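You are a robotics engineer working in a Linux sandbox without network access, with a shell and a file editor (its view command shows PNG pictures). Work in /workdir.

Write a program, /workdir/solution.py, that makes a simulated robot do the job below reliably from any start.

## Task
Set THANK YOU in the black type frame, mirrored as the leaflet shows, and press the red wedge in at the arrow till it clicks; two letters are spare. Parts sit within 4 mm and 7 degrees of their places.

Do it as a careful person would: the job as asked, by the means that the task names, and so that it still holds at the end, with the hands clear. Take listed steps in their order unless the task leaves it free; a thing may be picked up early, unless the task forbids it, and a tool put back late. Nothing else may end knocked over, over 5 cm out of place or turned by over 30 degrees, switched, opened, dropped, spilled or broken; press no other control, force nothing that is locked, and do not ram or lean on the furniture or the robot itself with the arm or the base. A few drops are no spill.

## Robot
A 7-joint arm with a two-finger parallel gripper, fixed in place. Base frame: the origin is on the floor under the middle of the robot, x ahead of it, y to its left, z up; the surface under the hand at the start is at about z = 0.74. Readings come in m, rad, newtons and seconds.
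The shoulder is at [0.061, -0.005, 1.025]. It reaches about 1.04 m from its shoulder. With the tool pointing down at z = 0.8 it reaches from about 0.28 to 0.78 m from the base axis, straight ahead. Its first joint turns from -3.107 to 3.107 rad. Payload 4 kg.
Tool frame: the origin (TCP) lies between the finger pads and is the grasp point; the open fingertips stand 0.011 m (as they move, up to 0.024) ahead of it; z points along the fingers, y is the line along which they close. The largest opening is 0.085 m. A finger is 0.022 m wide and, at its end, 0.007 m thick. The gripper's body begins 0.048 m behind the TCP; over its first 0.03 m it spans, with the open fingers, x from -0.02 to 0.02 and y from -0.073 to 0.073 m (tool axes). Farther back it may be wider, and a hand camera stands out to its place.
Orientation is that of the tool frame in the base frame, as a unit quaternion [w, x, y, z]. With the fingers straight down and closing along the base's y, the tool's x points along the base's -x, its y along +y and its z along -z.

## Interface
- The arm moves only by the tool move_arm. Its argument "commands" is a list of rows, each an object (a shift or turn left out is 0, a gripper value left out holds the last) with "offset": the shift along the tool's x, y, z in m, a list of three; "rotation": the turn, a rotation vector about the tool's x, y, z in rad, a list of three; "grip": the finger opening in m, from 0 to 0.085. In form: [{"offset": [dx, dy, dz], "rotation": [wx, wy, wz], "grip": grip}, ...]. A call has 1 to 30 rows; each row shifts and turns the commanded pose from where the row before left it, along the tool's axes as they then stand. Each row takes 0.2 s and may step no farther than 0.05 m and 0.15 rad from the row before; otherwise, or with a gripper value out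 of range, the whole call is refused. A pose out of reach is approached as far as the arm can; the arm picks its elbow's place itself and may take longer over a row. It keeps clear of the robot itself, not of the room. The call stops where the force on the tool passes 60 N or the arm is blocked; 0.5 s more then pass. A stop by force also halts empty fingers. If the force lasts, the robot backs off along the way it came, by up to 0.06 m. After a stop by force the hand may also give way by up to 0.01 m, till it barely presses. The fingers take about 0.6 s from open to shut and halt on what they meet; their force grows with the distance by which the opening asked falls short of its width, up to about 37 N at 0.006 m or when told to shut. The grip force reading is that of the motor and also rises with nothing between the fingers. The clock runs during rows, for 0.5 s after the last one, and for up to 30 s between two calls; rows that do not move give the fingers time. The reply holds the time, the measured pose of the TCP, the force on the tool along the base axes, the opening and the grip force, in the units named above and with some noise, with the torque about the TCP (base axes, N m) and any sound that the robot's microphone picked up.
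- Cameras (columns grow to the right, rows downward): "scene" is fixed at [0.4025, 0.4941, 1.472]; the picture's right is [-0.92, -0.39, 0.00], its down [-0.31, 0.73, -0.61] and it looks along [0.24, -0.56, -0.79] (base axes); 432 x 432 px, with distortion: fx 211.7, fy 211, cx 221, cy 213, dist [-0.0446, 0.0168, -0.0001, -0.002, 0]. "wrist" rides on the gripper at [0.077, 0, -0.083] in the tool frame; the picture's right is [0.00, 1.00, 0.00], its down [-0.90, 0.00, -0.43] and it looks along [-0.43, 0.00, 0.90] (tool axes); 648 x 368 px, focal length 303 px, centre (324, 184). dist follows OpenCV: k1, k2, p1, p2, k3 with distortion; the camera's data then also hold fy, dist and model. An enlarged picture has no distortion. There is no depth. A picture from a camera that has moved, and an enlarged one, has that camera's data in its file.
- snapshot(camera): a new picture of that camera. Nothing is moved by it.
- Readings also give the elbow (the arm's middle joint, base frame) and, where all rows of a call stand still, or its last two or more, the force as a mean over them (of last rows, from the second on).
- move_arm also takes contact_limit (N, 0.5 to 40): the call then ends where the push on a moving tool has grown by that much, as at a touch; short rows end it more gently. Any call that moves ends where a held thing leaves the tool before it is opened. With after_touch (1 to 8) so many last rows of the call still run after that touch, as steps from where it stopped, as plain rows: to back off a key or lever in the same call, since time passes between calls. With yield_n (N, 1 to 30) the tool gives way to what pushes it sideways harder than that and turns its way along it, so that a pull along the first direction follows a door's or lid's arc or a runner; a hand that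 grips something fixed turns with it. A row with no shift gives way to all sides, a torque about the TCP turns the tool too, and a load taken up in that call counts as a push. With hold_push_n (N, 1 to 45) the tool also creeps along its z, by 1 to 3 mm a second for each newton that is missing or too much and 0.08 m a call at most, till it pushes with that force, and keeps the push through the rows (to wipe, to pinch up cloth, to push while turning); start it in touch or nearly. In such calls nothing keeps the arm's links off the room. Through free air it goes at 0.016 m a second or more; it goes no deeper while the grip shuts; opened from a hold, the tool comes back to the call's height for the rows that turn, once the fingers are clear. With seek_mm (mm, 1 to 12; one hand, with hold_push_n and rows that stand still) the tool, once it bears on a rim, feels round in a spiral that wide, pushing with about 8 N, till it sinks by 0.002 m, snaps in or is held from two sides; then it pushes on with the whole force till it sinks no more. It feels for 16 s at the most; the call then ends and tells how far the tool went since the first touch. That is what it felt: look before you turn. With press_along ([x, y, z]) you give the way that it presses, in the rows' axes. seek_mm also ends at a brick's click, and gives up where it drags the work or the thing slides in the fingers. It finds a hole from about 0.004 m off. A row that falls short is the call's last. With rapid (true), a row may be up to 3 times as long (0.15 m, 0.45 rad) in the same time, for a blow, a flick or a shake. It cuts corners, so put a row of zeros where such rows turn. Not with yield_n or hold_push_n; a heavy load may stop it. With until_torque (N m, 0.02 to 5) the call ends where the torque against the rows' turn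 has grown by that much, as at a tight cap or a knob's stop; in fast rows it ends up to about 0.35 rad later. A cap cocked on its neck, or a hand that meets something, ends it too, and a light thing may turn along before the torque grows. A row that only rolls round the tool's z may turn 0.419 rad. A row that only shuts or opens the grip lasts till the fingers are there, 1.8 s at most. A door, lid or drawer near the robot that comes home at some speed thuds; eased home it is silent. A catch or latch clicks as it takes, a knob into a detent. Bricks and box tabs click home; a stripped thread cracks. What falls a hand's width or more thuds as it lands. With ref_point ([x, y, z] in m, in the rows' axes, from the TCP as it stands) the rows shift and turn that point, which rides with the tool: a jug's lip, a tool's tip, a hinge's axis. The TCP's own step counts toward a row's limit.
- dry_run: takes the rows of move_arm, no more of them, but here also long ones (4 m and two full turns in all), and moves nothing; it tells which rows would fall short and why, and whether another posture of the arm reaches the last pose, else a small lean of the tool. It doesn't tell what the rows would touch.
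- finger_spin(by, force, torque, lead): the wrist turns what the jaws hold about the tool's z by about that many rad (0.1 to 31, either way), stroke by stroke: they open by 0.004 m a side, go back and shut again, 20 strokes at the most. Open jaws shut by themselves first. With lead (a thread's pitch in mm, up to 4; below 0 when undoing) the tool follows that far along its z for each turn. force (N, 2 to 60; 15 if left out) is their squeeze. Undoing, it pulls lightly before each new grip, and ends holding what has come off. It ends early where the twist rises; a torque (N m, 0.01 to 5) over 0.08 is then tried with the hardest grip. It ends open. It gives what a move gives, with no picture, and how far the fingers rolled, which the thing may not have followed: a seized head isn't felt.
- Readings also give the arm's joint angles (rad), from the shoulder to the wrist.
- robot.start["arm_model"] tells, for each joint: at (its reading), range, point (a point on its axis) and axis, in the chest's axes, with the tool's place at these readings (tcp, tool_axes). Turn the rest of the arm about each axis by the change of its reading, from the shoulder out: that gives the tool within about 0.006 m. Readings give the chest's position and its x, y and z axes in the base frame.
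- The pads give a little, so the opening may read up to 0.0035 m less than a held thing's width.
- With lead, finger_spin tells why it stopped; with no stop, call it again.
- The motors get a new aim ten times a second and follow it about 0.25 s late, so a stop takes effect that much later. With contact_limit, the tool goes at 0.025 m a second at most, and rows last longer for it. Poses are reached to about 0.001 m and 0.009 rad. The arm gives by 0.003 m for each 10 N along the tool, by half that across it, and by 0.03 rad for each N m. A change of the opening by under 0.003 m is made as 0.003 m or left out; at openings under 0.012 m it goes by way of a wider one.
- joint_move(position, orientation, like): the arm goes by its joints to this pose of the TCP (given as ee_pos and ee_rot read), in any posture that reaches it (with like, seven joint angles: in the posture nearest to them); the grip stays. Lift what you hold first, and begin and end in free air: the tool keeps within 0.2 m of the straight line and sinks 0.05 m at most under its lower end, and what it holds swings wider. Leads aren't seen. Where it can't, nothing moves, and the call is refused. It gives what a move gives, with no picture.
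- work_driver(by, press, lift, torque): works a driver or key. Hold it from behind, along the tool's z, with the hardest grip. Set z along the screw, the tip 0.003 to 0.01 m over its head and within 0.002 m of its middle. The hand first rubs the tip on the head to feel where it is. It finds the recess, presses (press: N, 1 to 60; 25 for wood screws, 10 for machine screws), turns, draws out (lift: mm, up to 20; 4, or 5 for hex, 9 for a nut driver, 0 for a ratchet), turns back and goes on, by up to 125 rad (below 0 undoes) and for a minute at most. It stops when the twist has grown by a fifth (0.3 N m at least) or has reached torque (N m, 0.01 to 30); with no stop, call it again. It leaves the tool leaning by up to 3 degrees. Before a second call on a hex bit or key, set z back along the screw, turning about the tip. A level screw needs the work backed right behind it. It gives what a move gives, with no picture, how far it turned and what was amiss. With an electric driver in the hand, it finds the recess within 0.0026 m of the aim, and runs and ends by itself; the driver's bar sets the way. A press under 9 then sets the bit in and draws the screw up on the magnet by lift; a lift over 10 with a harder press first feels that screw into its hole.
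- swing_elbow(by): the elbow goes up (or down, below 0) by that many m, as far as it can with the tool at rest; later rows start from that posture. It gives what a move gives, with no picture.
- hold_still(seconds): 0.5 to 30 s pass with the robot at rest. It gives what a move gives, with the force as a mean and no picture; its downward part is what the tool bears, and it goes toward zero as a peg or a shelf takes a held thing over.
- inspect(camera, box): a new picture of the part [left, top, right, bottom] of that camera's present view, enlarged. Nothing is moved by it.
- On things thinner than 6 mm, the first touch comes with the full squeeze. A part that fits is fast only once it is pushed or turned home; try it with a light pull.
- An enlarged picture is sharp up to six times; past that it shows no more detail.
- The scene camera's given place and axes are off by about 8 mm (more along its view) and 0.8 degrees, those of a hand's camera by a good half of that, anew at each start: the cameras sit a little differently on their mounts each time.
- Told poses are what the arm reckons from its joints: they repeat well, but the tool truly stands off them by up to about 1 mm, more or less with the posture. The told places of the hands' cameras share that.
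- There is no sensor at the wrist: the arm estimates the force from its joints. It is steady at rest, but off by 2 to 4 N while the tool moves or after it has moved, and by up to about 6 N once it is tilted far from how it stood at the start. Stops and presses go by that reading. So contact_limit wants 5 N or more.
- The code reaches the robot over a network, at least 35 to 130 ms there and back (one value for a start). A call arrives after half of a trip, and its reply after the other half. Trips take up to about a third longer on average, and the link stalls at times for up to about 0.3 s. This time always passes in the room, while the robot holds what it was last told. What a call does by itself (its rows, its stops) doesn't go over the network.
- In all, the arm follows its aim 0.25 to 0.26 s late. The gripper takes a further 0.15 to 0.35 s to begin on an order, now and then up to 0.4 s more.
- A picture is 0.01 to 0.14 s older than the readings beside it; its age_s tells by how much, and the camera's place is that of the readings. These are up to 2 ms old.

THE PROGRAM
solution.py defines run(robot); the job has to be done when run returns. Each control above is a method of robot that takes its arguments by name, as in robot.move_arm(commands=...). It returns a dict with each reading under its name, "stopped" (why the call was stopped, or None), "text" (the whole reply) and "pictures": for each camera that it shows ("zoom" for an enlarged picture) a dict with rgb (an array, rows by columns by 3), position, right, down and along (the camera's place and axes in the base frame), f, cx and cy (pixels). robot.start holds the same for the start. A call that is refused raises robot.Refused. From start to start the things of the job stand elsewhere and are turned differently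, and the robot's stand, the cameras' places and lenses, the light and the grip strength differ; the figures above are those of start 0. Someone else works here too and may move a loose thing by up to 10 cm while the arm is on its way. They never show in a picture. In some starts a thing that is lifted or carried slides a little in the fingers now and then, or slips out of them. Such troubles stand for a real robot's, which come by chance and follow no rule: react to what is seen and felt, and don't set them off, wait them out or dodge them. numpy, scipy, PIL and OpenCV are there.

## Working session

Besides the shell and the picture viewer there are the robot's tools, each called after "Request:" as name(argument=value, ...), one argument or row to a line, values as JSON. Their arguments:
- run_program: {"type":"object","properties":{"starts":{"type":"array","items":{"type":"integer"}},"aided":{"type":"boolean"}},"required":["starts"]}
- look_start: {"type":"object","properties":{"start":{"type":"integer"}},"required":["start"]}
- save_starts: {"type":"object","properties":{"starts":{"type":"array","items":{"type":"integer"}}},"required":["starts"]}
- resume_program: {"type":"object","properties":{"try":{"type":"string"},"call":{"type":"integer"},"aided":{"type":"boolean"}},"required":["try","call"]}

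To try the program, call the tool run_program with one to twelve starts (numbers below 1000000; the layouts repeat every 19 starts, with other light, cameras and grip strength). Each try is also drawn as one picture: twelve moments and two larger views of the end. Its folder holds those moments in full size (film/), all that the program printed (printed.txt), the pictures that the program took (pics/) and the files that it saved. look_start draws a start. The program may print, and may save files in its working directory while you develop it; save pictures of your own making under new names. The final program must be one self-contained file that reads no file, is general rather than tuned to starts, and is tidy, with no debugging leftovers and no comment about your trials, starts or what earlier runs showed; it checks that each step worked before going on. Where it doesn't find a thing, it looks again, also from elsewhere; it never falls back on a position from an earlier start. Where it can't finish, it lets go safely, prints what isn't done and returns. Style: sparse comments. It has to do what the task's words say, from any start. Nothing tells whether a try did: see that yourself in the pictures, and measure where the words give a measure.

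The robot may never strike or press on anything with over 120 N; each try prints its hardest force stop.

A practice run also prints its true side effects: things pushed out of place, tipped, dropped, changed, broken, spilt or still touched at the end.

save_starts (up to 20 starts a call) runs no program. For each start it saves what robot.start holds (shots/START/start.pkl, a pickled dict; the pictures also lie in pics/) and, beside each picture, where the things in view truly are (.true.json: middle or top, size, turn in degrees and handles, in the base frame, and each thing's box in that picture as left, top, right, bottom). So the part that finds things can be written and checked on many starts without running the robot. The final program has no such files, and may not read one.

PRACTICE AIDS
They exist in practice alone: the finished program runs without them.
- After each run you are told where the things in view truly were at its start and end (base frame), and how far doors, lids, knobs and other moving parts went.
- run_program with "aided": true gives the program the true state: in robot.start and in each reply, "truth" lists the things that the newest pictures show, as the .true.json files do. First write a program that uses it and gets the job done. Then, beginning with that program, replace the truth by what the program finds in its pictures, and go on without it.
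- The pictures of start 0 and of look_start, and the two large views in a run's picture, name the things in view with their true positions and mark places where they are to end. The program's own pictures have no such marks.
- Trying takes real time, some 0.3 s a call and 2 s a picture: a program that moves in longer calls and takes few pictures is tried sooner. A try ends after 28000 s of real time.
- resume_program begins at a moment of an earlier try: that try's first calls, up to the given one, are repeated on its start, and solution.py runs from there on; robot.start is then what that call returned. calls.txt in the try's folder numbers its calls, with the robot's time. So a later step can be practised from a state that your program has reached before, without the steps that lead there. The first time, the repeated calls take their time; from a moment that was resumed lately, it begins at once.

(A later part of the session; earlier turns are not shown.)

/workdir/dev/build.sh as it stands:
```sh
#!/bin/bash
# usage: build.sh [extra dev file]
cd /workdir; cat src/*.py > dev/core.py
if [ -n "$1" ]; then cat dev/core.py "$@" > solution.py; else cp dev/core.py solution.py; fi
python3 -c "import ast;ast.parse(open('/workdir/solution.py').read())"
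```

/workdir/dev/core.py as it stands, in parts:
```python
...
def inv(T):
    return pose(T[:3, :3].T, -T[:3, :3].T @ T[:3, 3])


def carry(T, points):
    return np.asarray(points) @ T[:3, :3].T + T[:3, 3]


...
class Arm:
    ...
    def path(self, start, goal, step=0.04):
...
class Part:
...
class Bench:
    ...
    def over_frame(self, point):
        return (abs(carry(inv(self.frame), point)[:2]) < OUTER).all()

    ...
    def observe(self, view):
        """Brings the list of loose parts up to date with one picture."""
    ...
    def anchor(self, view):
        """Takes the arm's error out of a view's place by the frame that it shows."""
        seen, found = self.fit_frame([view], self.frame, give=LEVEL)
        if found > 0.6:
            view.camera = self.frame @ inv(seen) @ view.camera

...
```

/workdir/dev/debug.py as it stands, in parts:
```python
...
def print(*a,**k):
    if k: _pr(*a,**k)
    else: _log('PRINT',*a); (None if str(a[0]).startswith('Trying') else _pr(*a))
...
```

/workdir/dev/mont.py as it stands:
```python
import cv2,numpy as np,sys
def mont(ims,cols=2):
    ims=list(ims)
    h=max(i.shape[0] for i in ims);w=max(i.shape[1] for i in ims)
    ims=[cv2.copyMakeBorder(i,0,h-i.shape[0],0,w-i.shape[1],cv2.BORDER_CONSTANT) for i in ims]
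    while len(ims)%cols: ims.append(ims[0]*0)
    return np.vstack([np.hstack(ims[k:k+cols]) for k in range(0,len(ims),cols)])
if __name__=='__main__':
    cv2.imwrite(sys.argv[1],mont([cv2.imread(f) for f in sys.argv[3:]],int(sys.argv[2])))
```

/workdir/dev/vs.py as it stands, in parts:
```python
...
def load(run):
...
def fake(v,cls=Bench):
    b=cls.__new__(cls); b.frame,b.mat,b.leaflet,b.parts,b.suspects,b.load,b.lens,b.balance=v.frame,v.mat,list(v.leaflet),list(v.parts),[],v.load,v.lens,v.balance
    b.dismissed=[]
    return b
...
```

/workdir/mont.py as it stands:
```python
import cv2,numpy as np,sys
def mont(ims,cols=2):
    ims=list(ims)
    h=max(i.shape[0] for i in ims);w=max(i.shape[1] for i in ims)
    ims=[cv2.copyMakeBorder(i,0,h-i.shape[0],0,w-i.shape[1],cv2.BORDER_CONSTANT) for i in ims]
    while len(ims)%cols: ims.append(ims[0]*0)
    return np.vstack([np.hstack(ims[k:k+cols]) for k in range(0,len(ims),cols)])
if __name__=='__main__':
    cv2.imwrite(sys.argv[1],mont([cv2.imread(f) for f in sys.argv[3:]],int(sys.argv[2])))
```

```bash
cd /workdir; cat dev/debug.py; cat dev/stress.py; cat dev/resume.py; cat dev/t_v.py; cat dev/ed.py; cat dev/vs.py
```

```text
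# ---- dev only
import pickle as _pk, time as _tm, traceback as _tb, os as _os
np.set_printoptions(suppress=True,linewidth=200,precision=2)
_L=open('log.txt','w'); _S={}; _views=[]; _n=[0]
def _log(*a): print(f"[{_n[0]}]",*a,file=_L,flush=True)
def _kind(n): return 'bar' if 'bar' in n else 'wedge' if 'wedge' in n else 'heart' if 'heart' in n else n.split()[1].upper() if 'letter' in n else n
def _fmt(p):
    if p is None: return 'None'
    return f"{p.kind}@{p.centre*1000} top{top_side(p.T).astype(int)} yaw{np.degrees(heading(p.T[:3,0])):.0f} tilt{np.degrees(np.arccos(abs(p.T[2,:3]).max().clip(0,1))):.0f} s{p.score:.2f}"
def _wrap(cls,name,after=None):
    f=getattr(cls,name)
    def g(self,*a,**k):
        t=_tm.process_time()
        try: r=f(self,*a,**k)
        except Exception as e:
            if not getattr(e,'_seen',0): _log('  EXC',name,repr(e)[:70],*(((self.arm.at-self.arm.aim)[:3,3]*1000,self.arm.reply['wrist_force']) if hasattr(self,'arm') else ())); e._seen=1
            raise
        s=after(self,r,*a,**k) if after else ''
        if s is not None: _log(name,s,f'({_tm.process_time()-t:.1f}s)')
        return r
    setattr(cls,name,g)
_wrap(Bench,'calibrate',lambda s,r:f"frame {s.frame[:3,3]*1000} yaw {np.degrees(heading(s.frame[:3,0])):.2f} lens {(s.lens-LENS)[:3,3]*1000} bal {s.balance}")
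_wrap(Bench,'map_bench',lambda s,r,v:f"mat {s.mat[:3,3]*1000} yaw {np.degrees(heading(s.mat[:3,0])):.2f} leaf {corners(s.leaflet[0])[[0,4]].ravel()*1000}")
_wrap(Bench,'survey',lambda s,r,a:' '.join(f'{p.kind}{p.score:.2f}' for p in s.parts)+f' suspects {[(round(float(a),2),b.round(2).tolist()[:2]) for a,b in s.suspects]}')
_wrap(Bench,'examine',lambda s,r,p,k=None:f"{k and k.kind} {p.round(3)} -> {_fmt(r[0])} nv{len(r[1])}")
_wrap(Bench,'track_frame',lambda s,r,v:f"moved {r*1000:.1f} {s.frame[:2,3]*1000} {np.degrees(heading(s.frame[:3,0])):.2f}" if r>.001 else None)
_wrap(Handler,'take',lambda s,r,p,v,g:f"{_fmt(p)} ang {np.degrees(hand_angles(g.T)).round()} w{g.width*1000:.0f} o{g.opening*1000:.0f} gap{s.arm.gap*1000:.1f} strain{s.arm.strain(g.T):.2f}")
_wrap(Handler,'put_down',lambda s,r,p:_fmt(r))
_wrap(Handler,'recover'); _wrap(Setter,'push_bar'); _wrap(Setter,'press_wedge',lambda s,r,p:str(r))
_wrap(Setter,'review',lambda s,r:' | '.join(_short(s,p) for p in s.parts if s.over_frame(p.centre)))
def _short(s,p):
    if p.slot:
        d,a=s.misfit(p,p.slot)
        if abs(d[:2]).max()<.0012 and abs(d[2])<.002 and a<.03 and p.score>.5: return p.kind[:2]
        return f"{p.kind[:2]} d({' '.join(f'{v:.1f}' for v in d*1000)}) a{np.degrees(a):.0f} s{p.score:.2f}"
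    return 'STRAY '+_fmt(p)
_wrap(Bench,'feel_height',lambda s,r,p:f'{r*1000:.2f}'); _wrap(Setter,'step',lambda s,r:None); _wrap(Setter,'fill',lambda s,r,sl:None)
_cl=Handler.check_load
def _check(self):
    before=self.load[1]; _cl(self); after=self.load[1]
    if after is not before: _log('  load CHANGED',(after-before)[:3,3]*1000,np.degrees(rotvec(after@inv(before))).round(1))
Handler.check_load=_check
_j=judge
def judge(*a,**k):
    _S['judged']=_j(*a,**k); return _S['judged']
_dv=Bench.develop
def _develop(self,*a):
    v=_S['view']=_dv(self,*a); _views.append((_n[0],a[0]['rgb'],v.f,v.centre,v.tool,self.lens,a[2],self.balance,self.frame,self.mat,[tuple(b) for b in self.leaflet],[(p.kind,p.T,p.slot is not None) for p in self.parts],self.load)); return v
Bench.develop=_develop
class _R:
    def __init__(s,r): s.r=r; s.start=r.start; s.Refused=r.Refused
    def __getattr__(s,n):
        def f(**k):
            _n[0]+=1; o=getattr(s.r,n)(**k)
            if n not in('snapshot','inspect'):
                snd=[l for l in o['text'].split('\n') if any(w in l for w in('sound','click','thud','heard'))]
                if o['stopped'] or snd: _log('  !!',n,(o['stopped'] or '')[:50],[l[-120:] for l in snd],o['ee_pos'],o['wrist_force'])
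            return o
        return f
_mv=Arm.move
def _move(self,*g,**k):
    r=_mv(self,*g,**k); b=_S.get('b')
    if g and b and b.frame is not None and k.get('step',1)<=.004:
        q=carry(inv(b.frame),self.at[:3,3]+self.at[:3,2]*tip_length(self.gap))
        _log('     tip',q*1000,'err',(self.at-g[-1])[:3,3]@b.frame[:3,:3]*1000,'F',np.array(self.reply['wrist_force'])@b.frame[:3,:3])
    return r
Arm.move=_move
_in=Bench.__init__
def _init(self,r): _in(self,r); _S['b']=self
Bench.__init__=_init
_run=run
def run(robot):
    try: _run(_R(robot))
    finally:
        _pk.dump(_views,open('views.pkl','wb'))
_pr=print
def print(*a,**k):
    if k: _pr(*a,**k)
    else: _log('PRINT',*a); (None if str(a[0]).startswith('Trying') else _pr(*a))
_rp=Arm.unwind
def _unwind(self):
    g=self.aim; _log('  short by',np.array(apart(self.at,g)).round(3),'q',np.array(self.reply['joint angles']),'goal',g[:3,3],np.degrees(hand_angles(g)).round(),'at',np.degrees(hand_angles(self.at)).round(),np.array(self.posture(g)[:4])); _rp(self); _log('  unwound',np.array(self.reply['joint angles']),self.at[:3,3])
Arm.unwind=_unwind
_wrap(Handler,'shove',lambda s,r,p:_fmt(p))
_ro=Bench.route
def _route(self,goal):
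    try: return _ro(self,goal)
    except Trouble:
        _log('  NOWAY',[(X[:3,3],np.degrees(hand_angles(X)).round(),round(clearance(self.moving_solid(X),self.things())*1000)) for X in (self.arm.aim,goal)]); raise
Bench.route=_route


# ---- dev only: practise recovery by opening the fingers on the way
_rng=np.random.default_rng(); _drops=[0]; _tr=Bench.travel
def _travel(self,goal,grip=None):
    if self.load and _drops[0]<7 and _rng.random()<0.22 and not _S.get('rec'):
        arm=self.arm; path=arm.path(arm.aim,goal,0.01); t=_rng.choice([_rng.random(),1-0.5*_rng.random()**2])
        _tr(self,path[min(len(path)-1,int(t*len(path)))]); _drops[0]+=1
        g=arm.gap; _log('DROP',self.load[0],carry(inv(self.frame),arm.at[:3,3])*1000)
        arm.grip(g+0.012); arm.grip(max(0,g-0.01))
        raise Trouble('practice drop')
    _tr(self,goal,grip)
Bench.travel=_travel
_rc=Handler.recover
def _recover(self):
    _S['rec']=1
    try: _rc(self)
    finally: _S['rec']=0
Handler.recover=_recover


# ---- dev only: take the bearings from an earlier run
def _bearings(self):
    run_,n_=open('/workdir/dev/resume.txt').read().split()
    V=_pk.load(open(f'/workdir/runs/{run_}/views.pkl','rb'))
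    n,rgb,f,c,tool,lens,gap,bal,frame,mat,leaf,parts,ld=[v for v in V if v[0]<=int(n_)][-1]
    self.lens,self.balance,self.frame,self.mat,self.leaflet=lens,bal,frame,mat,[Box(*b) for b in leaf]
    self.parts=[Part(k,T,.7) for k,T,s in parts]
    self.review()
Setter.get_bearings=_bearings
import sys,re; sys.path.insert(0,'/workdir/dev')
from vs import *
run=sys.argv[1]; lo,hi=map(int,sys.argv[2:4])
V=load(run); ims=[]
for n,v in V.items():
    if lo<=n<=hi:
        later=[V[k] for k in V if k>hi][:1] or [v]
        ims.append(draw(v,[(p.kind,p.T) for p in later[0].parts] if len(sys.argv)>4 else [],s=1))
import math
w=2; rows=[np.hstack([cv2.resize(i,(648,368)) for i in (ims[k:k+w]+[np.zeros_like(ims[0])]*w)[:w]]) for k in range(0,len(ims),w)]
cv2.imwrite('/workdir/v/t.png',np.vstack(rows)); print(len(ims))
def sub(f,a,b):
    f='/workdir/'+f; s=open(f).read(); assert s.count(a)==1,(f,a,s.count(a)); open(f,'w').write(s.replace(a,b))
def between(f,a,b,new):
    f='/workdir/'+f; s=open(f).read(); i=s.index(a); j=s.index(b,i) if b else len(s); open(f,'w').write(s[:i]+new+s[j:])
A,B,C,D,E,F,G=['src/'+n+'.py' for n in 'a_geometry b_arm c_edges d_recognise e_bench f_handling g_job'.split()]
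import sys,pickle,numpy as np,cv2
sys.path.insert(0,'/workdir/dev'); sys.path.insert(0,'/workdir')
from core import *
from mont import mont
np.set_printoptions(suppress=True,linewidth=200,precision=2)
def load(run):
    out={}
    for n,rgb,f,c,tool,lens,gap,bal,frame,mat,leaf,parts,ld in pickle.load(open(f'/workdir/runs/{run}/views.pkl','rb')):
        v=View(dict(rgb=rgb,f=f,cx=c[0],cy=c[1]),tool,lens,gap,bal)
        v.n,v.frame,v.mat,v.load,v.lens,v.gap=n,frame,mat,ld,lens,gap
        v.leaflet=[Box(*b) for b in leaf]
        v.parts=[Part(k,T) for k,T,s in parts]
        out.setdefault(n,v)
    return out
def draw(v,items,s=2,blockers=(),reach=None):
    im=cv2.resize(v.rgb.astype(np.uint8)[...,::-1],None,fx=s,fy=s,interpolation=cv2.INTER_CUBIC).copy()
    for kind,T in items:
        m=match_edges(v,kind,T,(reach or 1)*MM,blockers)
        for p in v.project(m.point): cv2.circle(im,tuple(((p+.5)*s-.5).round().astype(int)),1,(0,255,255),-1)
        if reach:
            for p,st in zip(v.project(m.point+m.normal*m.miss[:,None]),m.strength): cv2.circle(im,tuple(((p+.5)*s-.5).round().astype(int)),1,(255,0,255) if st>.5 else (255,128,0),-1)
    cv2.putText(im,str(v.n),(5,20),0,.7,(0,0,255),2)
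    return im
import json,glob
def fake(v,cls=Bench):
    b=cls.__new__(cls); b.frame,b.mat,b.leaflet,b.parts,b.suspects,b.load,b.lens,b.balance=v.frame,v.mat,list(v.leaflet),list(v.parts),[],v.load,v.lens,v.balance
    b.dismissed=[]
    return b
def survey_views(V): return [v for v in V.values() if v.frame is not None][:6]
```

```bash
cd /workdir; wc -l runs/022_start26/log.txt; grep -n "DROP\|PRINT\|EXC\|shove" runs/022_start26/log.txt | cut -c1-170 | head -60
```

```text
132 runs/022_start26/log.txt
8:[45] DROP K [-44.75  33.72  71.78]
9:[47]   EXC fill Trouble('practice drop') [-0.28  0.23  0.9 ] [-0.8, 1.8, 0.2]
10:[47] PRINT Trying again: practice drop
21:[93] DROP A [ 96.49 -95.02  62.46]
22:[95]   EXC put_down Trouble('practice drop') [ 0.12  0.2  -0.51] [-0.6, 0.6, 0.2]
23:[95] PRINT Trying again: practice drop
28:[114] DROP A [ 3.77 34.41 70.95]
29:[116]   EXC fill Trouble('practice drop') [ 0.41 -0.66 -0.42] [-1.3, -0.7, 0.8]
30:[116] PRINT Trying again: practice drop
90:[362] DROP heart [-43.28 -32.53  73.3 ]
91:[364]   EXC fill Trouble('practice drop') [-0.07  0.15  0.67] [-1.5, 0.2, 0.5]
92:[364] PRINT Trying again: practice drop
97:[389]   EXC take Trouble('heart is no longer where it was') [0.68 0.4  0.44] [-1.2, 0.2, 0.9]
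98:[389] PRINT Trying again: heart is no longer where it was
102:[406]   EXC take Trouble('heart is no longer where it was') [0.69 0.99 1.29] [-1.2, -1.9, 1.9]
103:[406] PRINT Trying again: heart is no longer where it was
107:[418]   EXC take Trouble('heart is no longer where it was') [0.28 0.82 1.12] [-0.3, -0.4, 1.2]
108:[418] PRINT Trying again: heart is no longer where it was
112:[435]   EXC take Trouble('heart is no longer where it was') [0.04 0.9  1.4 ] [-0.8, -0.4, 0.5]
113:[435] PRINT Trying again: heart is no longer where it was
117:[451]   EXC take Trouble('heart is no longer where it was') [0.44 1.86 1.93] [-1.2, -1.1, 0.8]
118:[451] PRINT Trying again: heart is no longer where it was
122:[467]   EXC take Trouble('heart is no longer where it was') [0.34 1.25 2.43] [-0.8, -0.5, 1.4]
123:[467] PRINT Trying again: heart is no longer where it was
127:[484]   EXC take Trouble('heart is no longer where it was') [-0.55  1.81  2.49] [-0.8, 0.2, 0.7]
128:[484] PRINT Trying again: heart is no longer where it was
129:[484] PRINT Stopping: no more headway
131:[486] PRINT Not set: heart, bar, wedge
132:[486] PRINT The wedge has not clicked in.
```

```bash
cd /workdir; sed -n 86,132p runs/022_start26/log.txt | cut -c1-220; python3 dev/t_v.py 022_start26 376 408 x
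```

```text
[350]   !! move_arm stopped in row 7: the force on the tool changed by [] [0.5654, -0.0592, 0.7795] [-0.8, -0.5, 2.2]
[352] put_down heart@[565.3  -65.12 758.79] top[0 0 1] yaw-90 tilt1 s0.00 (0.0s)
[354] examine heart [ 0.56 -0.07  0.76] -> heart@[565.15 -65.63 759.12] top[0 0 1] yaw-90 tilt0 s0.87 nv1 (0.5s)
[361] take heart@[565.2  -65.4  759.12] top[0 0 1] yaw-90 tilt0 s0.87 ang [-90.   0.  -0.] w30 o41 gap30.1 strain0.00 (0.1s)
[362] DROP heart [-43.28 -32.53  73.3 ]
[364]   EXC fill Trouble('practice drop') [-0.07  0.15  0.67] [-1.5, 0.2, 0.5]
[364] PRINT Trying again: practice drop
[366] recover  (0.0s)
[371] review K | N | A | H | T | ba | he | U | O | Y (4.3s)
[380] examine None [ 0.58 -0.14  0.77] -> heart@[ 578.45 -139.36  773.06] top[0 1 0] yaw-90 tilt34 s0.64 nv3 (3.7s)
[386] examine heart [ 0.58 -0.14  0.77] -> heart@[ 578.49 -139.46  773.16] top[0 1 0] yaw-90 tilt34 s0.68 nv3 (6.4s)
[389]   EXC take Trouble('heart is no longer where it was') [0.68 0.4  0.44] [-1.2, 0.2, 0.9]
[389] PRINT Trying again: heart is no longer where it was
[391] recover  (0.0s)
[396] review K | N | A | H | T | ba | he | U | O | Y | STRAY heart@[ 578.98 -139.05  772.64] top[0 1 0] yaw-90 tilt34 s0.70 (4.1s)
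[404] examine heart [ 0.58 -0.14  0.77] -> heart@[ 579.08 -139.6   772.83] top[0 1 0] yaw-90 tilt34 s0.70 nv3 (3.7s)
[406]   EXC take Trouble('heart is no longer where it was') [0.69 0.99 1.29] [-1.2, -1.9, 1.9]
[406] PRINT Trying again: heart is no longer where it was
[408] recover  (0.0s)
[412] review K | N | A | H | T | ba | he | U | O | Y | STRAY heart@[ 579.07 -139.23  772.69] top[0 1 0] yaw-90 tilt34 s0.69 (4.4s)
[416] examine heart [ 0.58 -0.14  0.77] -> heart@[ 578.98 -139.48  772.93] top[0 1 0] yaw-90 tilt34 s0.74 nv1 (0.8s)
[418]   EXC take Trouble('heart is no longer where it was') [0.28 0.82 1.12] [-0.3, -0.4, 1.2]
[418] PRINT Trying again: heart is no longer where it was
[420] recover  (0.0s)
[424] review K | N | A | H | T | ba | he | U | O | Y | STRAY heart@[ 579.09 -139.16  772.7 ] top[0 1 0] yaw-90 tilt34 s0.70 (2.6s)
[432] examine heart [ 0.58 -0.14  0.77] -> heart@[ 579.13 -139.61  772.86] top[0 1 0] yaw-90 tilt34 s0.70 nv3 (2.3s)
[435]   EXC take Trouble('heart is no longer where it was') [0.04 0.9  1.4 ] [-0.8, -0.4, 0.5]
[435] PRINT Trying again: heart is no longer where it was
[437] recover  (0.0s)
[441] review K | N | A | H | T | ba | he | U | O | Y | STRAY heart@[ 578.98 -139.1   772.69] top[0 1 0] yaw-90 tilt34 s0.71 (2.5s)
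[449] examine heart [ 0.58 -0.14  0.77] -> heart@[ 579.09 -139.5   772.67] top[0 1 0] yaw-90 tilt34 s0.66 nv3 (4.5s)
[451]   EXC take Trouble('heart is no longer where it was') [0.44 1.86 1.93] [-1.2, -1.1, 0.8]
[451] PRINT Trying again: heart is no longer where it was
[453] recover  (0.0s)
[457] review K | N | A | H | T | ba | he | U | O | Y | STRAY heart@[ 579.   -139.12  772.66] top[0 1 0] yaw-90 tilt34 s0.70 (4.1s)
[465] examine heart [ 0.58 -0.14  0.77] -> heart@[ 579.03 -139.44  772.87] top[0 1 0] yaw-90 tilt34 s0.67 nv3 (6.5s)
[467]   EXC take Trouble('heart is no longer where it was') [0.34 1.25 2.43] [-0.8, -0.5, 1.4]
[467] PRINT Trying again: heart is no longer where it was
[469] recover  (0.0s)
[473] review K | N | A | H | T | ba | he | U | O | Y | STRAY heart@[ 579.06 -139.25  772.66] top[0 1 0] yaw-90 tilt34 s0.70 (4.2s)
[481] examine heart [ 0.58 -0.14  0.77] -> heart@[ 579.13 -139.53  773.  ] top[0 1 0] yaw-90 tilt34 s0.69 nv3 (3.5s)
[484]   EXC take Trouble('heart is no longer where it was') [-0.55  1.81  2.49] [-0.8, 0.2, 0.7]
[484] PRINT Trying again: heart is no longer where it was
[484] PRINT Stopping: no more headway
[486] recover  (0.0s)
[486] PRINT Not set: heart, bar, wedge
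[486] PRINT The wedge has not clicked in.
13
```

View /workdir/v/t.png

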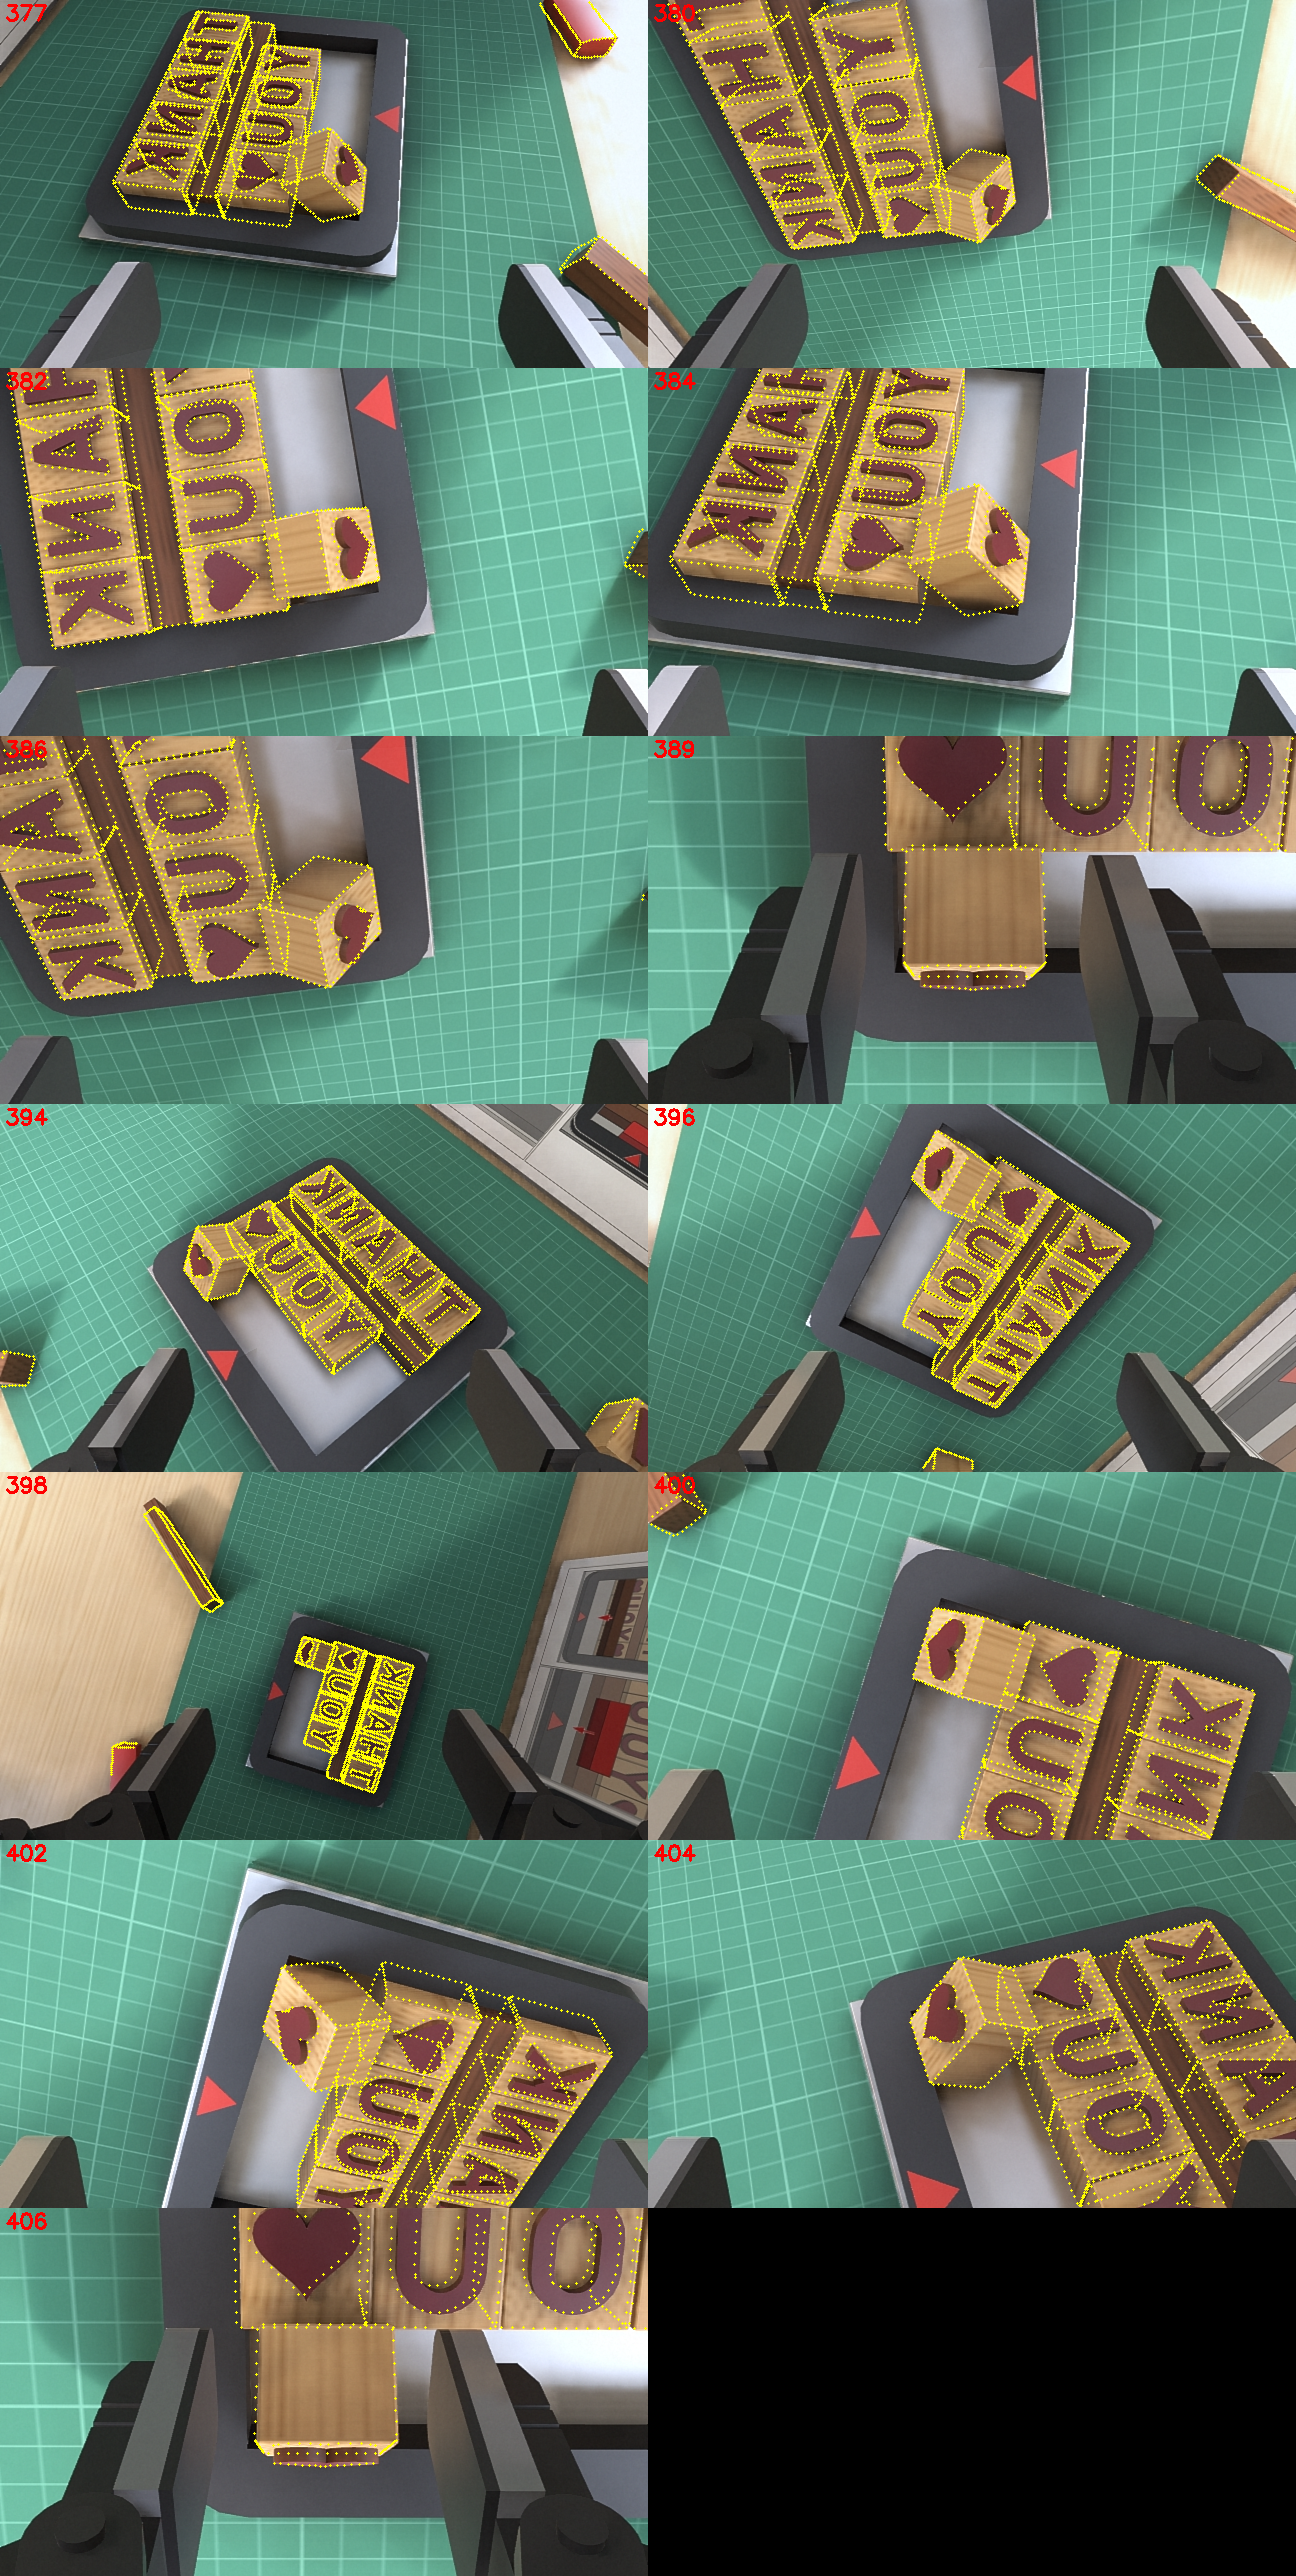

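```bash
cd /workdir; grep -n "DROP\|PRINT" runs/022_start31/log.txt | cut -c1-150 | head -40; tail -62 runs/022_start31/log.txt | cut -c1-240
```

```text
14:[70] DROP N [-277.27  -94.91   66.28]
16:[72] PRINT Trying again: practice drop
30:[139] DROP A [ 55.35 -15.31  73.36]
32:[141] PRINT Trying again: practice drop
41:[202] DROP A [37.49  1.8  71.26]
43:[204] PRINT Trying again: practice drop
77:[347] DROP heart [-31.98  13.86  72.72]
79:[349] PRINT Trying again: practice drop
90:[394] DROP U [-119.38  -10.59   73.02]
92:[396] PRINT Trying again: practice drop
100:[424] PRINT Trying again: stopped in row 8: the force on the tool changed by as much as was asked
108:[458] PRINT Trying again: stopped in row 8: the force on the tool changed by as much as was asked
116:[490] PRINT Trying again: stopped in row 7: the force on the tool changed by as much as was asked
124:[524] PRINT Trying again: stopped in row 8: the force on the tool changed by as much as was asked
132:[555] PRINT Trying again: stopped in row 8: the force on the tool changed by as much as was asked
140:[585] PRINT Trying again: stopped in row 8: the force on the tool changed by as much as was asked
148:[619] PRINT Trying again: stopped in row 9: the force on the tool changed by as much as was asked
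151:[634] PRINT Stopping: no more headway
153:[636] PRINT Not set: heart, U, O, Y, heart, bar, wedge
154:[636] PRINT The wedge has not clicked in.
[398] recover  (0.0s)
[404] review K | N | A | H | T | ba | he d(8.1 -0.9 0.4) a3 s0.71 (6.0s)
[408] examine U [0.6  0.09 0.76] -> U@[604.64  85.29 759.82] top[0 0 1] yaw-37 tilt0 s0.90 nv1 (0.5s)
[417] take U@[604.65  85.36 759.82] top[0 0 1] yaw-37 tilt0 s0.90 ang [-37.  -0.   0.] w30 o41 gap29.9 strain0.00 (0.1s)
[424]   !! move_arm stopped in row 8: the force on the tool changed by [] [0.6056, -0.023, 0.8083] [-0.4, -1.4, 0.4]
[424]      tip [-11.27  -8.85  29.79] err [ 0.    1.14 11.24] F [ 1.4  -0.41  0.4 ]
[424]   EXC fill Trouble('stopped in row 8: the force on the tool changed by as much as [0. 0. 0.] [-0.4, -1.4, 0.4]
[424] PRINT Trying again: stopped in row 8: the force on the tool changed by as much as was asked
[432] recover  (0.2s)
[439] review K | N | A | H | T | ba | he d(8.0 -0.9 0.6) a3 s0.72 (2.8s)
[443] examine U [ 0.54 -0.15  0.76] -> U@[ 536.69 -155.35  759.82] top[0 0 1] yaw60 tilt0 s0.92 nv1 (0.7s)
[450] take U@[ 536.8  -155.14  759.83] top[0 0 1] yaw60 tilt0 s0.92 ang [-120.    0.   -0.] w30 o41 gap29.9 strain0.00 (0.2s)
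[458]   !! move_arm stopped in row 8: the force on the tool changed by [] [0.6039, -0.0233, 0.8085] [-0.5, -0.3, 1.0]
[458]      tip [-11.25 -10.58  29.98] err [-0.35 -0.56 11.23] F [ 0.3 -0.5  1. ]
[458]   EXC fill Trouble('stopped in row 8: the force on the tool changed by as much as [0. 0. 0.] [-0.5, -0.3, 1.0]
[458] PRINT Trying again: stopped in row 8: the force on the tool changed by as much as was asked
[466] recover  (0.3s)
[471] review K | N | A | H | T | ba | he d(8.1 -0.9 0.4) a3 s0.72 (3.3s)
[475] examine U [ 0.54 -0.15  0.76] -> U@[ 539.53 -154.7   759.82] top[0 0 1] yaw60 tilt0 s0.91 nv1 (0.8s)
[482] take U@[ 539.43 -154.28  759.83] top[0 0 1] yaw60 tilt0 s0.91 ang [-120.    0.   -0.] w30 o41 gap29.9 strain0.00 (0.2s)
[490]   !! move_arm stopped in row 7: the force on the tool changed by [] [0.605, -0.0233, 0.8086] [1.5, -0.6, -0.2]
[490]      tip [-11.35  -9.87  30.08] err [-0.61  0.12 11.63] F [ 0.6  1.5 -0.2]
[490]   EXC fill Trouble('stopped in row 7: the force on the tool changed by as much as [0. 0. 0.] [1.5, -0.6, -0.2]
[490] PRINT Trying again: stopped in row 7: the force on the tool changed by as much as was asked
[497] recover  (0.3s)
[504] review K | N | A | H | T | ba | he d(8.0 -0.9 0.6) a3 s0.72 (3.7s)
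[508] examine U [0.56 0.09 0.76] -> U@[561.54  85.4  759.82] top[0 0 1] yaw-90 tilt0 s0.91 nv1 (0.8s)
[517] take U@[561.51  85.54 759.83] top[0 0 1] yaw-90 tilt0 s0.91 ang [-90.  -0.   0.] w30 o41 gap29.9 strain0.00 (0.1s)
[524]   !! move_arm stopped in row 8: the force on the tool changed by [] [0.605, -0.0226, 0.8083] [1.3, -1.7, 0.5]
[524]      tip [-11.75  -9.48  29.78] err [-1.32  0.38 11.23] F [1.7 1.3 0.5]
[524]   EXC fill Trouble('stopped in row 8: the force on the tool changed by as much as [0. 0. 0.] [1.3, -1.7, 0.5]
[524] PRINT Trying again: stopped in row 8: the force on the tool changed by as much as was asked
[531] recover  (0.3s)
[535] review K | N | A | H | T | ba | he d(8.1 -0.9 0.4) a3 s0.69 (3.5s)
[539] examine U [0.56 0.08 0.76] -> U@[562.18  83.33 759.82] top[0 0 1] yaw-90 tilt0 s0.92 nv1 (0.8s)
[547] take U@[562.27  83.51 759.83] top[0 0 1] yaw-90 tilt0 s0.92 ang [-90.  -0.   0.] w30 o41 gap29.9 strain0.00 (0.1s)
[555]   !! move_arm stopped in row 8: the force on the tool changed by [] [0.6043, -0.0223, 0.8086] [-0.4, -1.1, 0.7]
[555]      tip [-12.08 -10.35  30.08] err [-0.95 -0.39 11.53] F [ 1.1 -0.4  0.7]
[555]   EXC fill Trouble('stopped in row 8: the force on the tool changed by as much as [0. 0. 0.] [-0.4, -1.1, 0.7]
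[555] PRINT Trying again: stopped in row 8: the force on the tool changed by as much as was asked
[562] recover  (0.3s)
[566] review K | N | A | H | T | ba | he d(8.0 -0.9 0.4) a3 s0.71 (3.5s)
[570] examine U [0.56 0.09 0.76] -> U@[560.81  84.69 759.82] top[0 0 1] yaw-89 tilt0 s0.91 nv1 (0.8s)
[577] take U@[560.83  84.88 759.83] top[0 0 1] yaw-89 tilt0 s0.91 ang [-89.  -0.   0.] w30 o41 gap29.9 strain0.00 (0.2s)
[585]   !! move_arm stopped in row 8: the force on the tool changed by [] [0.6063, -0.0237, 0.8084] [1.8, -1.5, 0.6]
[585]      tip [-10.68  -8.15  29.88] err [-0.37  1.7  11.43] F [1.5 1.8 0.6]
[585]   EXC fill Trouble('stopped in row 8: the force on the tool changed by as much as [0. 0. 0.] [1.8, -1.5, 0.6]
[585] PRINT Trying again: stopped in row 8: the force on the tool changed by as much as was asked
[593] recover  (0.3s)
[600] review K | N | A | H | T | ba | he d(8.0 -0.9 0.5) a3 s0.69 (3.0s)
[604] examine U [ 0.54 -0.15  0.76] -> U@[ 539.12 -154.42  759.82] top[0 0 1] yaw60 tilt0 s0.93 nv1 (0.8s)
[611] take U@[ 539.02 -154.07  759.83] top[0 0 1] yaw60 tilt0 s0.93 ang [-120.   -0.   -0.] w30 o41 gap29.9 strain0.00 (0.1s)
[619]   !! move_arm stopped in row 9: the force on the tool changed by [] [0.6046, -0.0235, 0.8062] [1.9, -0.8, 1.8]
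[619]      tip [-10.9   -9.98  27.68] err [0.17 0.11 9.03] F [0.8 1.9 1.8]
[619]   EXC fill Trouble('stopped in row 9: the force on the tool changed by as much as [0. 0. 0.] [1.9, -0.8, 1.8]
[619] PRINT Trying again: stopped in row 9: the force on the tool changed by as much as was asked
[627] recover  (0.3s)
[632] review K | N | A | H | T | ba | he d(8.0 -0.9 0.4) a3 s0.68 (3.4s)
[634] PRINT Stopping: no more headway
[636] recover  (0.0s)
[636] PRINT Not set: heart, U, O, Y, heart, bar, wedge
[636] PRINT The wedge has not clicked in.
```

```bash
cd /workdir; sed -n 74,92p runs/022_start31/log.txt | cut -c1-240; python3 dev/t_v.py 022_start31 350 372 x
```

```text
[336] review K | N | A | H | T | ba (1.9s)
[339] examine heart [ 0.72 -0.05  0.76] -> heart@[720.35 -52.61 759.82] top[0 0 1] yaw-71 tilt0 s0.90 nv1 (0.5s)
[346] take heart@[720.28 -52.42 759.82] top[0 0 1] yaw-71 tilt0 s0.90 ang [-71.  -0.  -0.] w30 o41 gap29.9 strain0.01 (0.1s)
[347] DROP heart [-31.98  13.86  72.72]
[349]   EXC fill Trouble('practice drop') [-0.78  0.33 -0.05] [0.4, -0.6, -1.8]
[349] PRINT Trying again: practice drop
[351] recover  (0.0s)
[355] review K | N | A | H | T | ba (3.6s)
[360] examine heart [0.66 0.1  0.76] -> heart@[659.31 100.36 759.82] top[0 0 1] yaw-93 tilt0 s0.91 nv1 (0.8s)
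[367] take heart@[659.27 100.53 759.82] top[0 0 1] yaw-93 tilt0 s0.91 ang [-93.   0.  -0.] w30 o41 gap29.9 strain0.00 (0.1s)
[374]      tip [-45.2  -10.41  15.79] err [ 0.16 -0.38 -2.56] F [0.7 0.3 2.6]
[375]      tip [-49.34 -11.4   15.59] err [ 1.26 -1.38 -2.76] F [3.1 0.8 2.1]
[376]      tip [-49.6   -7.34  15.69] err [-0.24 -0.38 -1.16] F [ 0.6 -0.3  5. ]
[382] review K | N | A | H | T | ba | he d(8.1 -0.9 0.4) a3 s0.72 (5.8s)
[384] examine U [0.6  0.31 0.76] -> U@[602.28 312.24 759.82] top[0 0 1] yaw68 tilt0 s0.92 nv1 (0.8s)
[393] take U@[602.36 312.09 759.83] top[0 0 1] yaw68 tilt0 s0.92 ang [68. -0.  0.] w30 o41 gap29.9 strain0.00 (0.2s)
[394] DROP U [-119.38  -10.59   73.02]
[396]   EXC fill Trouble('practice drop') [ 0.15 -0.26  0.84] [0.7, -1.5, -0.1]
[396] PRINT Trying again: practice drop
7
```

View /workdir/v/t.png

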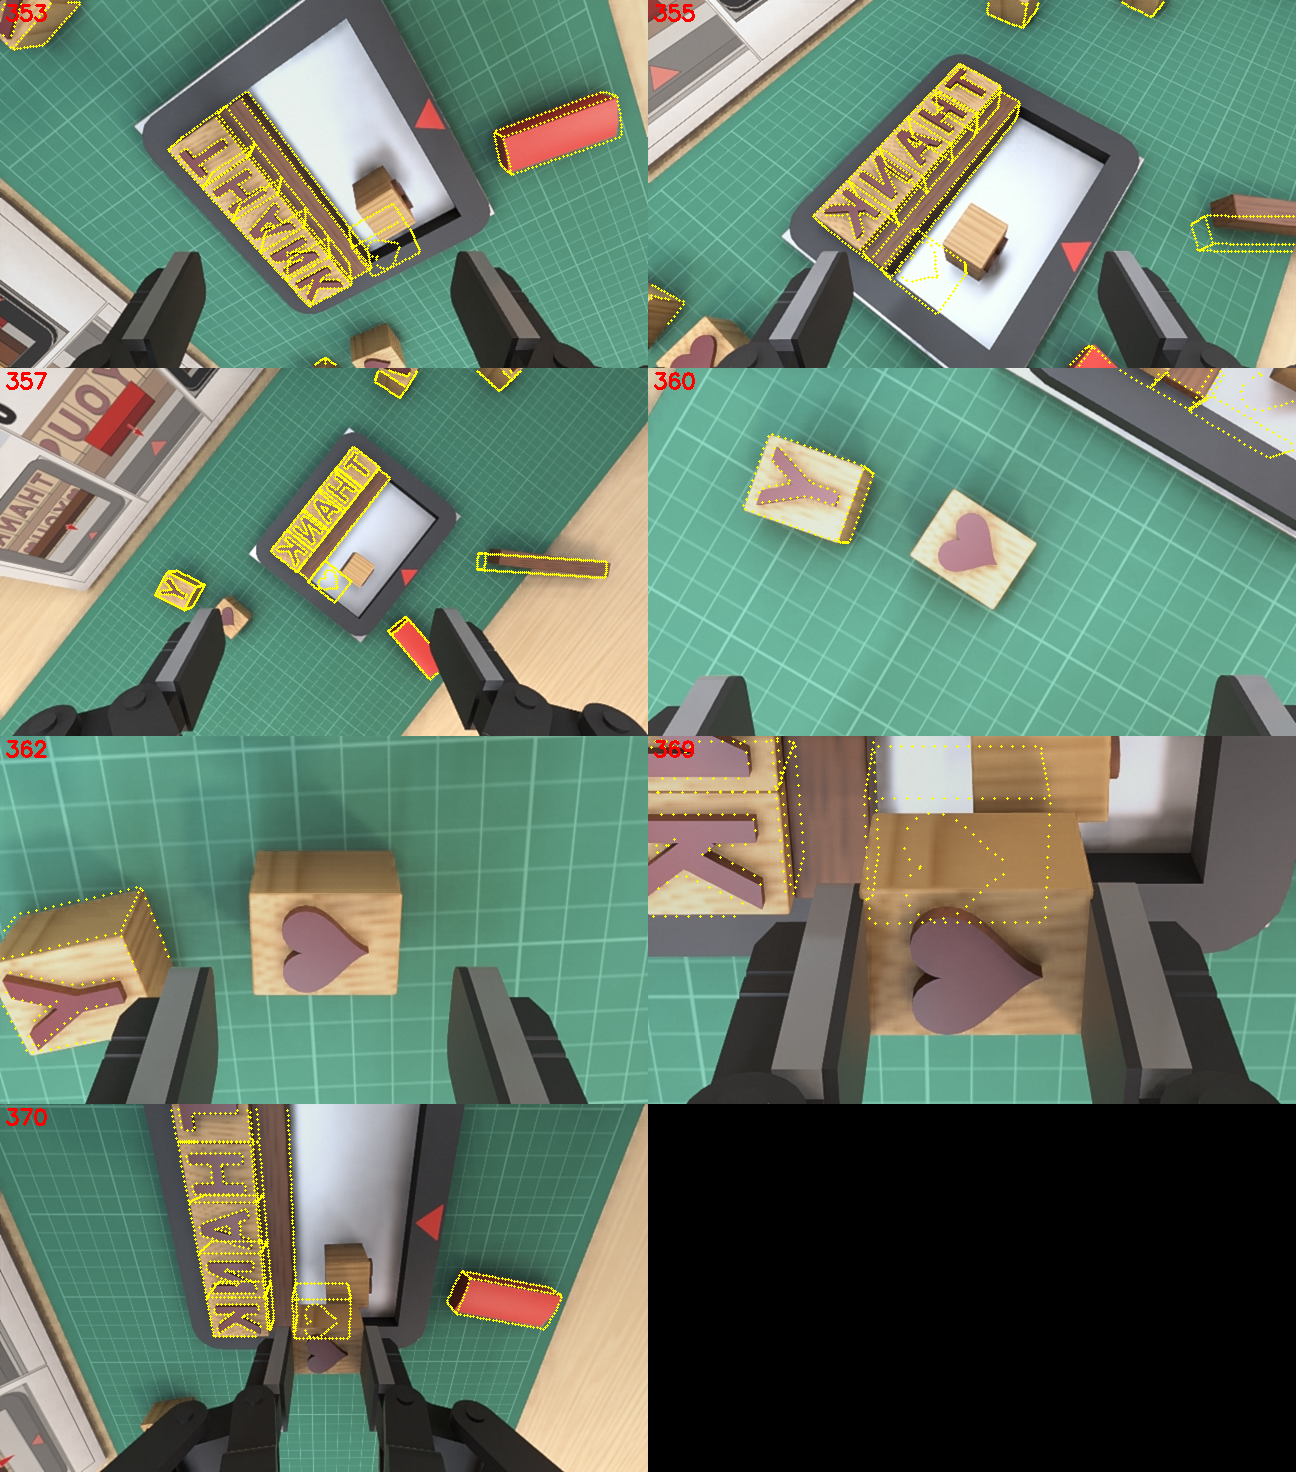

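```bash
cd /workdir; grep -n -B14 -A3 "track_frame" runs/022_start24/log.txt | cut -c1-200 | head -70
```

```text
57-[238] review K | N | A | H | STRAY T@[ 620.49 -247.44  777.09] top[0 0 1] yaw-129 tilt0 s0.77 (4.6s)
58-[242] examine T [ 0.62 -0.25  0.78] -> T@[ 620.61 -247.88  777.46] top[0 0 1] yaw-129 tilt2 s0.92 nv1 (0.7s)
59-[250] take T@[ 620.58 -247.53  776.81] top[0 0 1] yaw-129 tilt0 s0.92 ang [51. -1. -1.] w30 o41 gap30.0 strain0.00 (0.1s)
60-[251] DROP T [51.39 34.66 72.69]
61-[253]   EXC fill Trouble('practice drop') [ 0.66 -0.16  0.3 ] [-1.1, 0.3, -1.0]
62-[253] PRINT Trying again: practice drop
63-[255] recover  (0.0s)
64-[259] review K | N | A | H (2.4s)
65-[267] examine T [ 0.65 -0.23  0.77] -> T@[ 648.04 -235.22  772.31] top[0 0 1] yaw-90 tilt36 s0.68 nv3 (6.6s)
66-[274] take T@[ 648.03 -235.13  772.13] top[0 0 1] yaw-90 tilt36 s0.68 ang [90. -2. -0.] w30 o41 gap30.0 strain0.00 (0.1s)
67-[282] put_down T@[ 489.66 -303.93  760.92] top[0 0 1] yaw-120 tilt0 s0.00 (0.0s)
68-[284] examine T [ 0.49 -0.3   0.76] -> T@[ 489.85 -303.5   760.52] top[0 0 1] yaw-120 tilt0 s0.87 nv1 (0.5s)
69-[290] take T@[ 489.56 -303.37  760.52] top[0 0 1] yaw-120 tilt0 s0.87 ang [60. -0. -0.] w30 o41 gap30.0 strain0.00 (0.1s)
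70-[292]   load CHANGED [ 0.14 -0.11  2.87] [-0.   1.1  0. ]
71:[293] track_frame moved 9.7 [ 615.05 -174.65] -87.77 (0.1s)
72-[300]   !! move_arm stopped in row 5: the force on the tool changed by [] [0.652, -0.2228, 0.818] [-0.5, -0.1, -0.4]
73-[300]      tip [50.26 35.05 38.88] err [-0.1   1.02  9.37] F [ 0.08 -0.5  -0.4 ]
74-[300]   EXC fill Trouble('stopped in row 5: the force on the tool changed by as much as [0. 0. 0.] [-0.5, -0.1, -0.4]
```

```bash
cd /workdir; cat > dev/t_sus.py <<'EOF'
import sys; sys.path.insert(0,'/workdir/dev')
from vs import *
from multiprocessing import Pool
def job(run):
    raw=pickle.load(open(f'/workdir/runs/{run}/views.pkl','rb')); V=load(run); out=[]; n=0
    f0=raw[0][2]
    for i,r in enumerate(raw[:-2]):
        if abs(r[2]/f0-1.2)<.03 and abs(raw[i+1][2]/f0-1.2)<.03:
            v=V[r[0]]; nxt=raw[i+2]
            b=fake(v); b.frame=nxt[8]; b.parts=[]
            for k,T,s in nxt[11]:
                p=Part(k,T,.7); p.slot=1 if s else None; b.parts.append(p)
            b.anchor(v); b.observe(v); n+=1
            s=[(carry(inv(b.frame),q)*1000).round().tolist() for a,q in b.suspects if b.over_frame(q)]
            if s: out.append((r[0],s))
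    return run,n,out
if __name__=='__main__':
    import os
    runs=[d for d in sorted(os.listdir('/workdir/runs')) if d[:3] in sys.argv[1:] and os.path.exists(f'/workdir/runs/{d}/views.pkl')]
    with Pool(4) as p:
        for r in p.imap(job,runs): print(r)
EOF
dev/build.sh dev/debug.py; nproc; timeout 560 python3 dev/t_sus.py 014 022
```

```text
2
('014_start11', 18, [])
('014_start12', 18, [])
('014_start13', 19, [])
('014_start15', 20, [])
('014_start18', 20, [])
('014_start6', 18, [])
('014_start9', 21, [])
('022_start16', 26, [(328, [[43.0, 12.0, 12.0]]), (373, [[6.0, -11.0, 12.0]])])
('022_start21', 29, [(359, [[46.0, -11.0, 12.0]]), (388, [[41.0, -11.0, 12.0]])])
('022_start24', 31, [(257, [[50.0, 28.0, 12.0]])])
('022_start26', 20, [(368, [[-40.0, -38.0, 12.0]])])
('022_start27', 28, [])
('022_start28', 22, [])
('022_start31', 21, [(146, [[24.0, -8.0, 12.0]]), (353, [[-28.0, -19.0, 12.0]]), (380, [[-7.0, -20.0, 12.0]]), (401, [[-7.0, -20.0, 12.0]]), (435, [[-9.0, -18.0, 12.0]]), (468, [[-8.0, -18.0, 12.0]]), (500, [[-9.0, -18.0, 12.0]]), (533, [[-8.0, -17.0, 12.0]]), (564, [[-8.0, -16.0, 12.0]]), (596, [[-10.0, -14.0, 12.0]]), (629, [[-9.0, -13.0, 12.0]])])
('022_start4', 31, [])
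```

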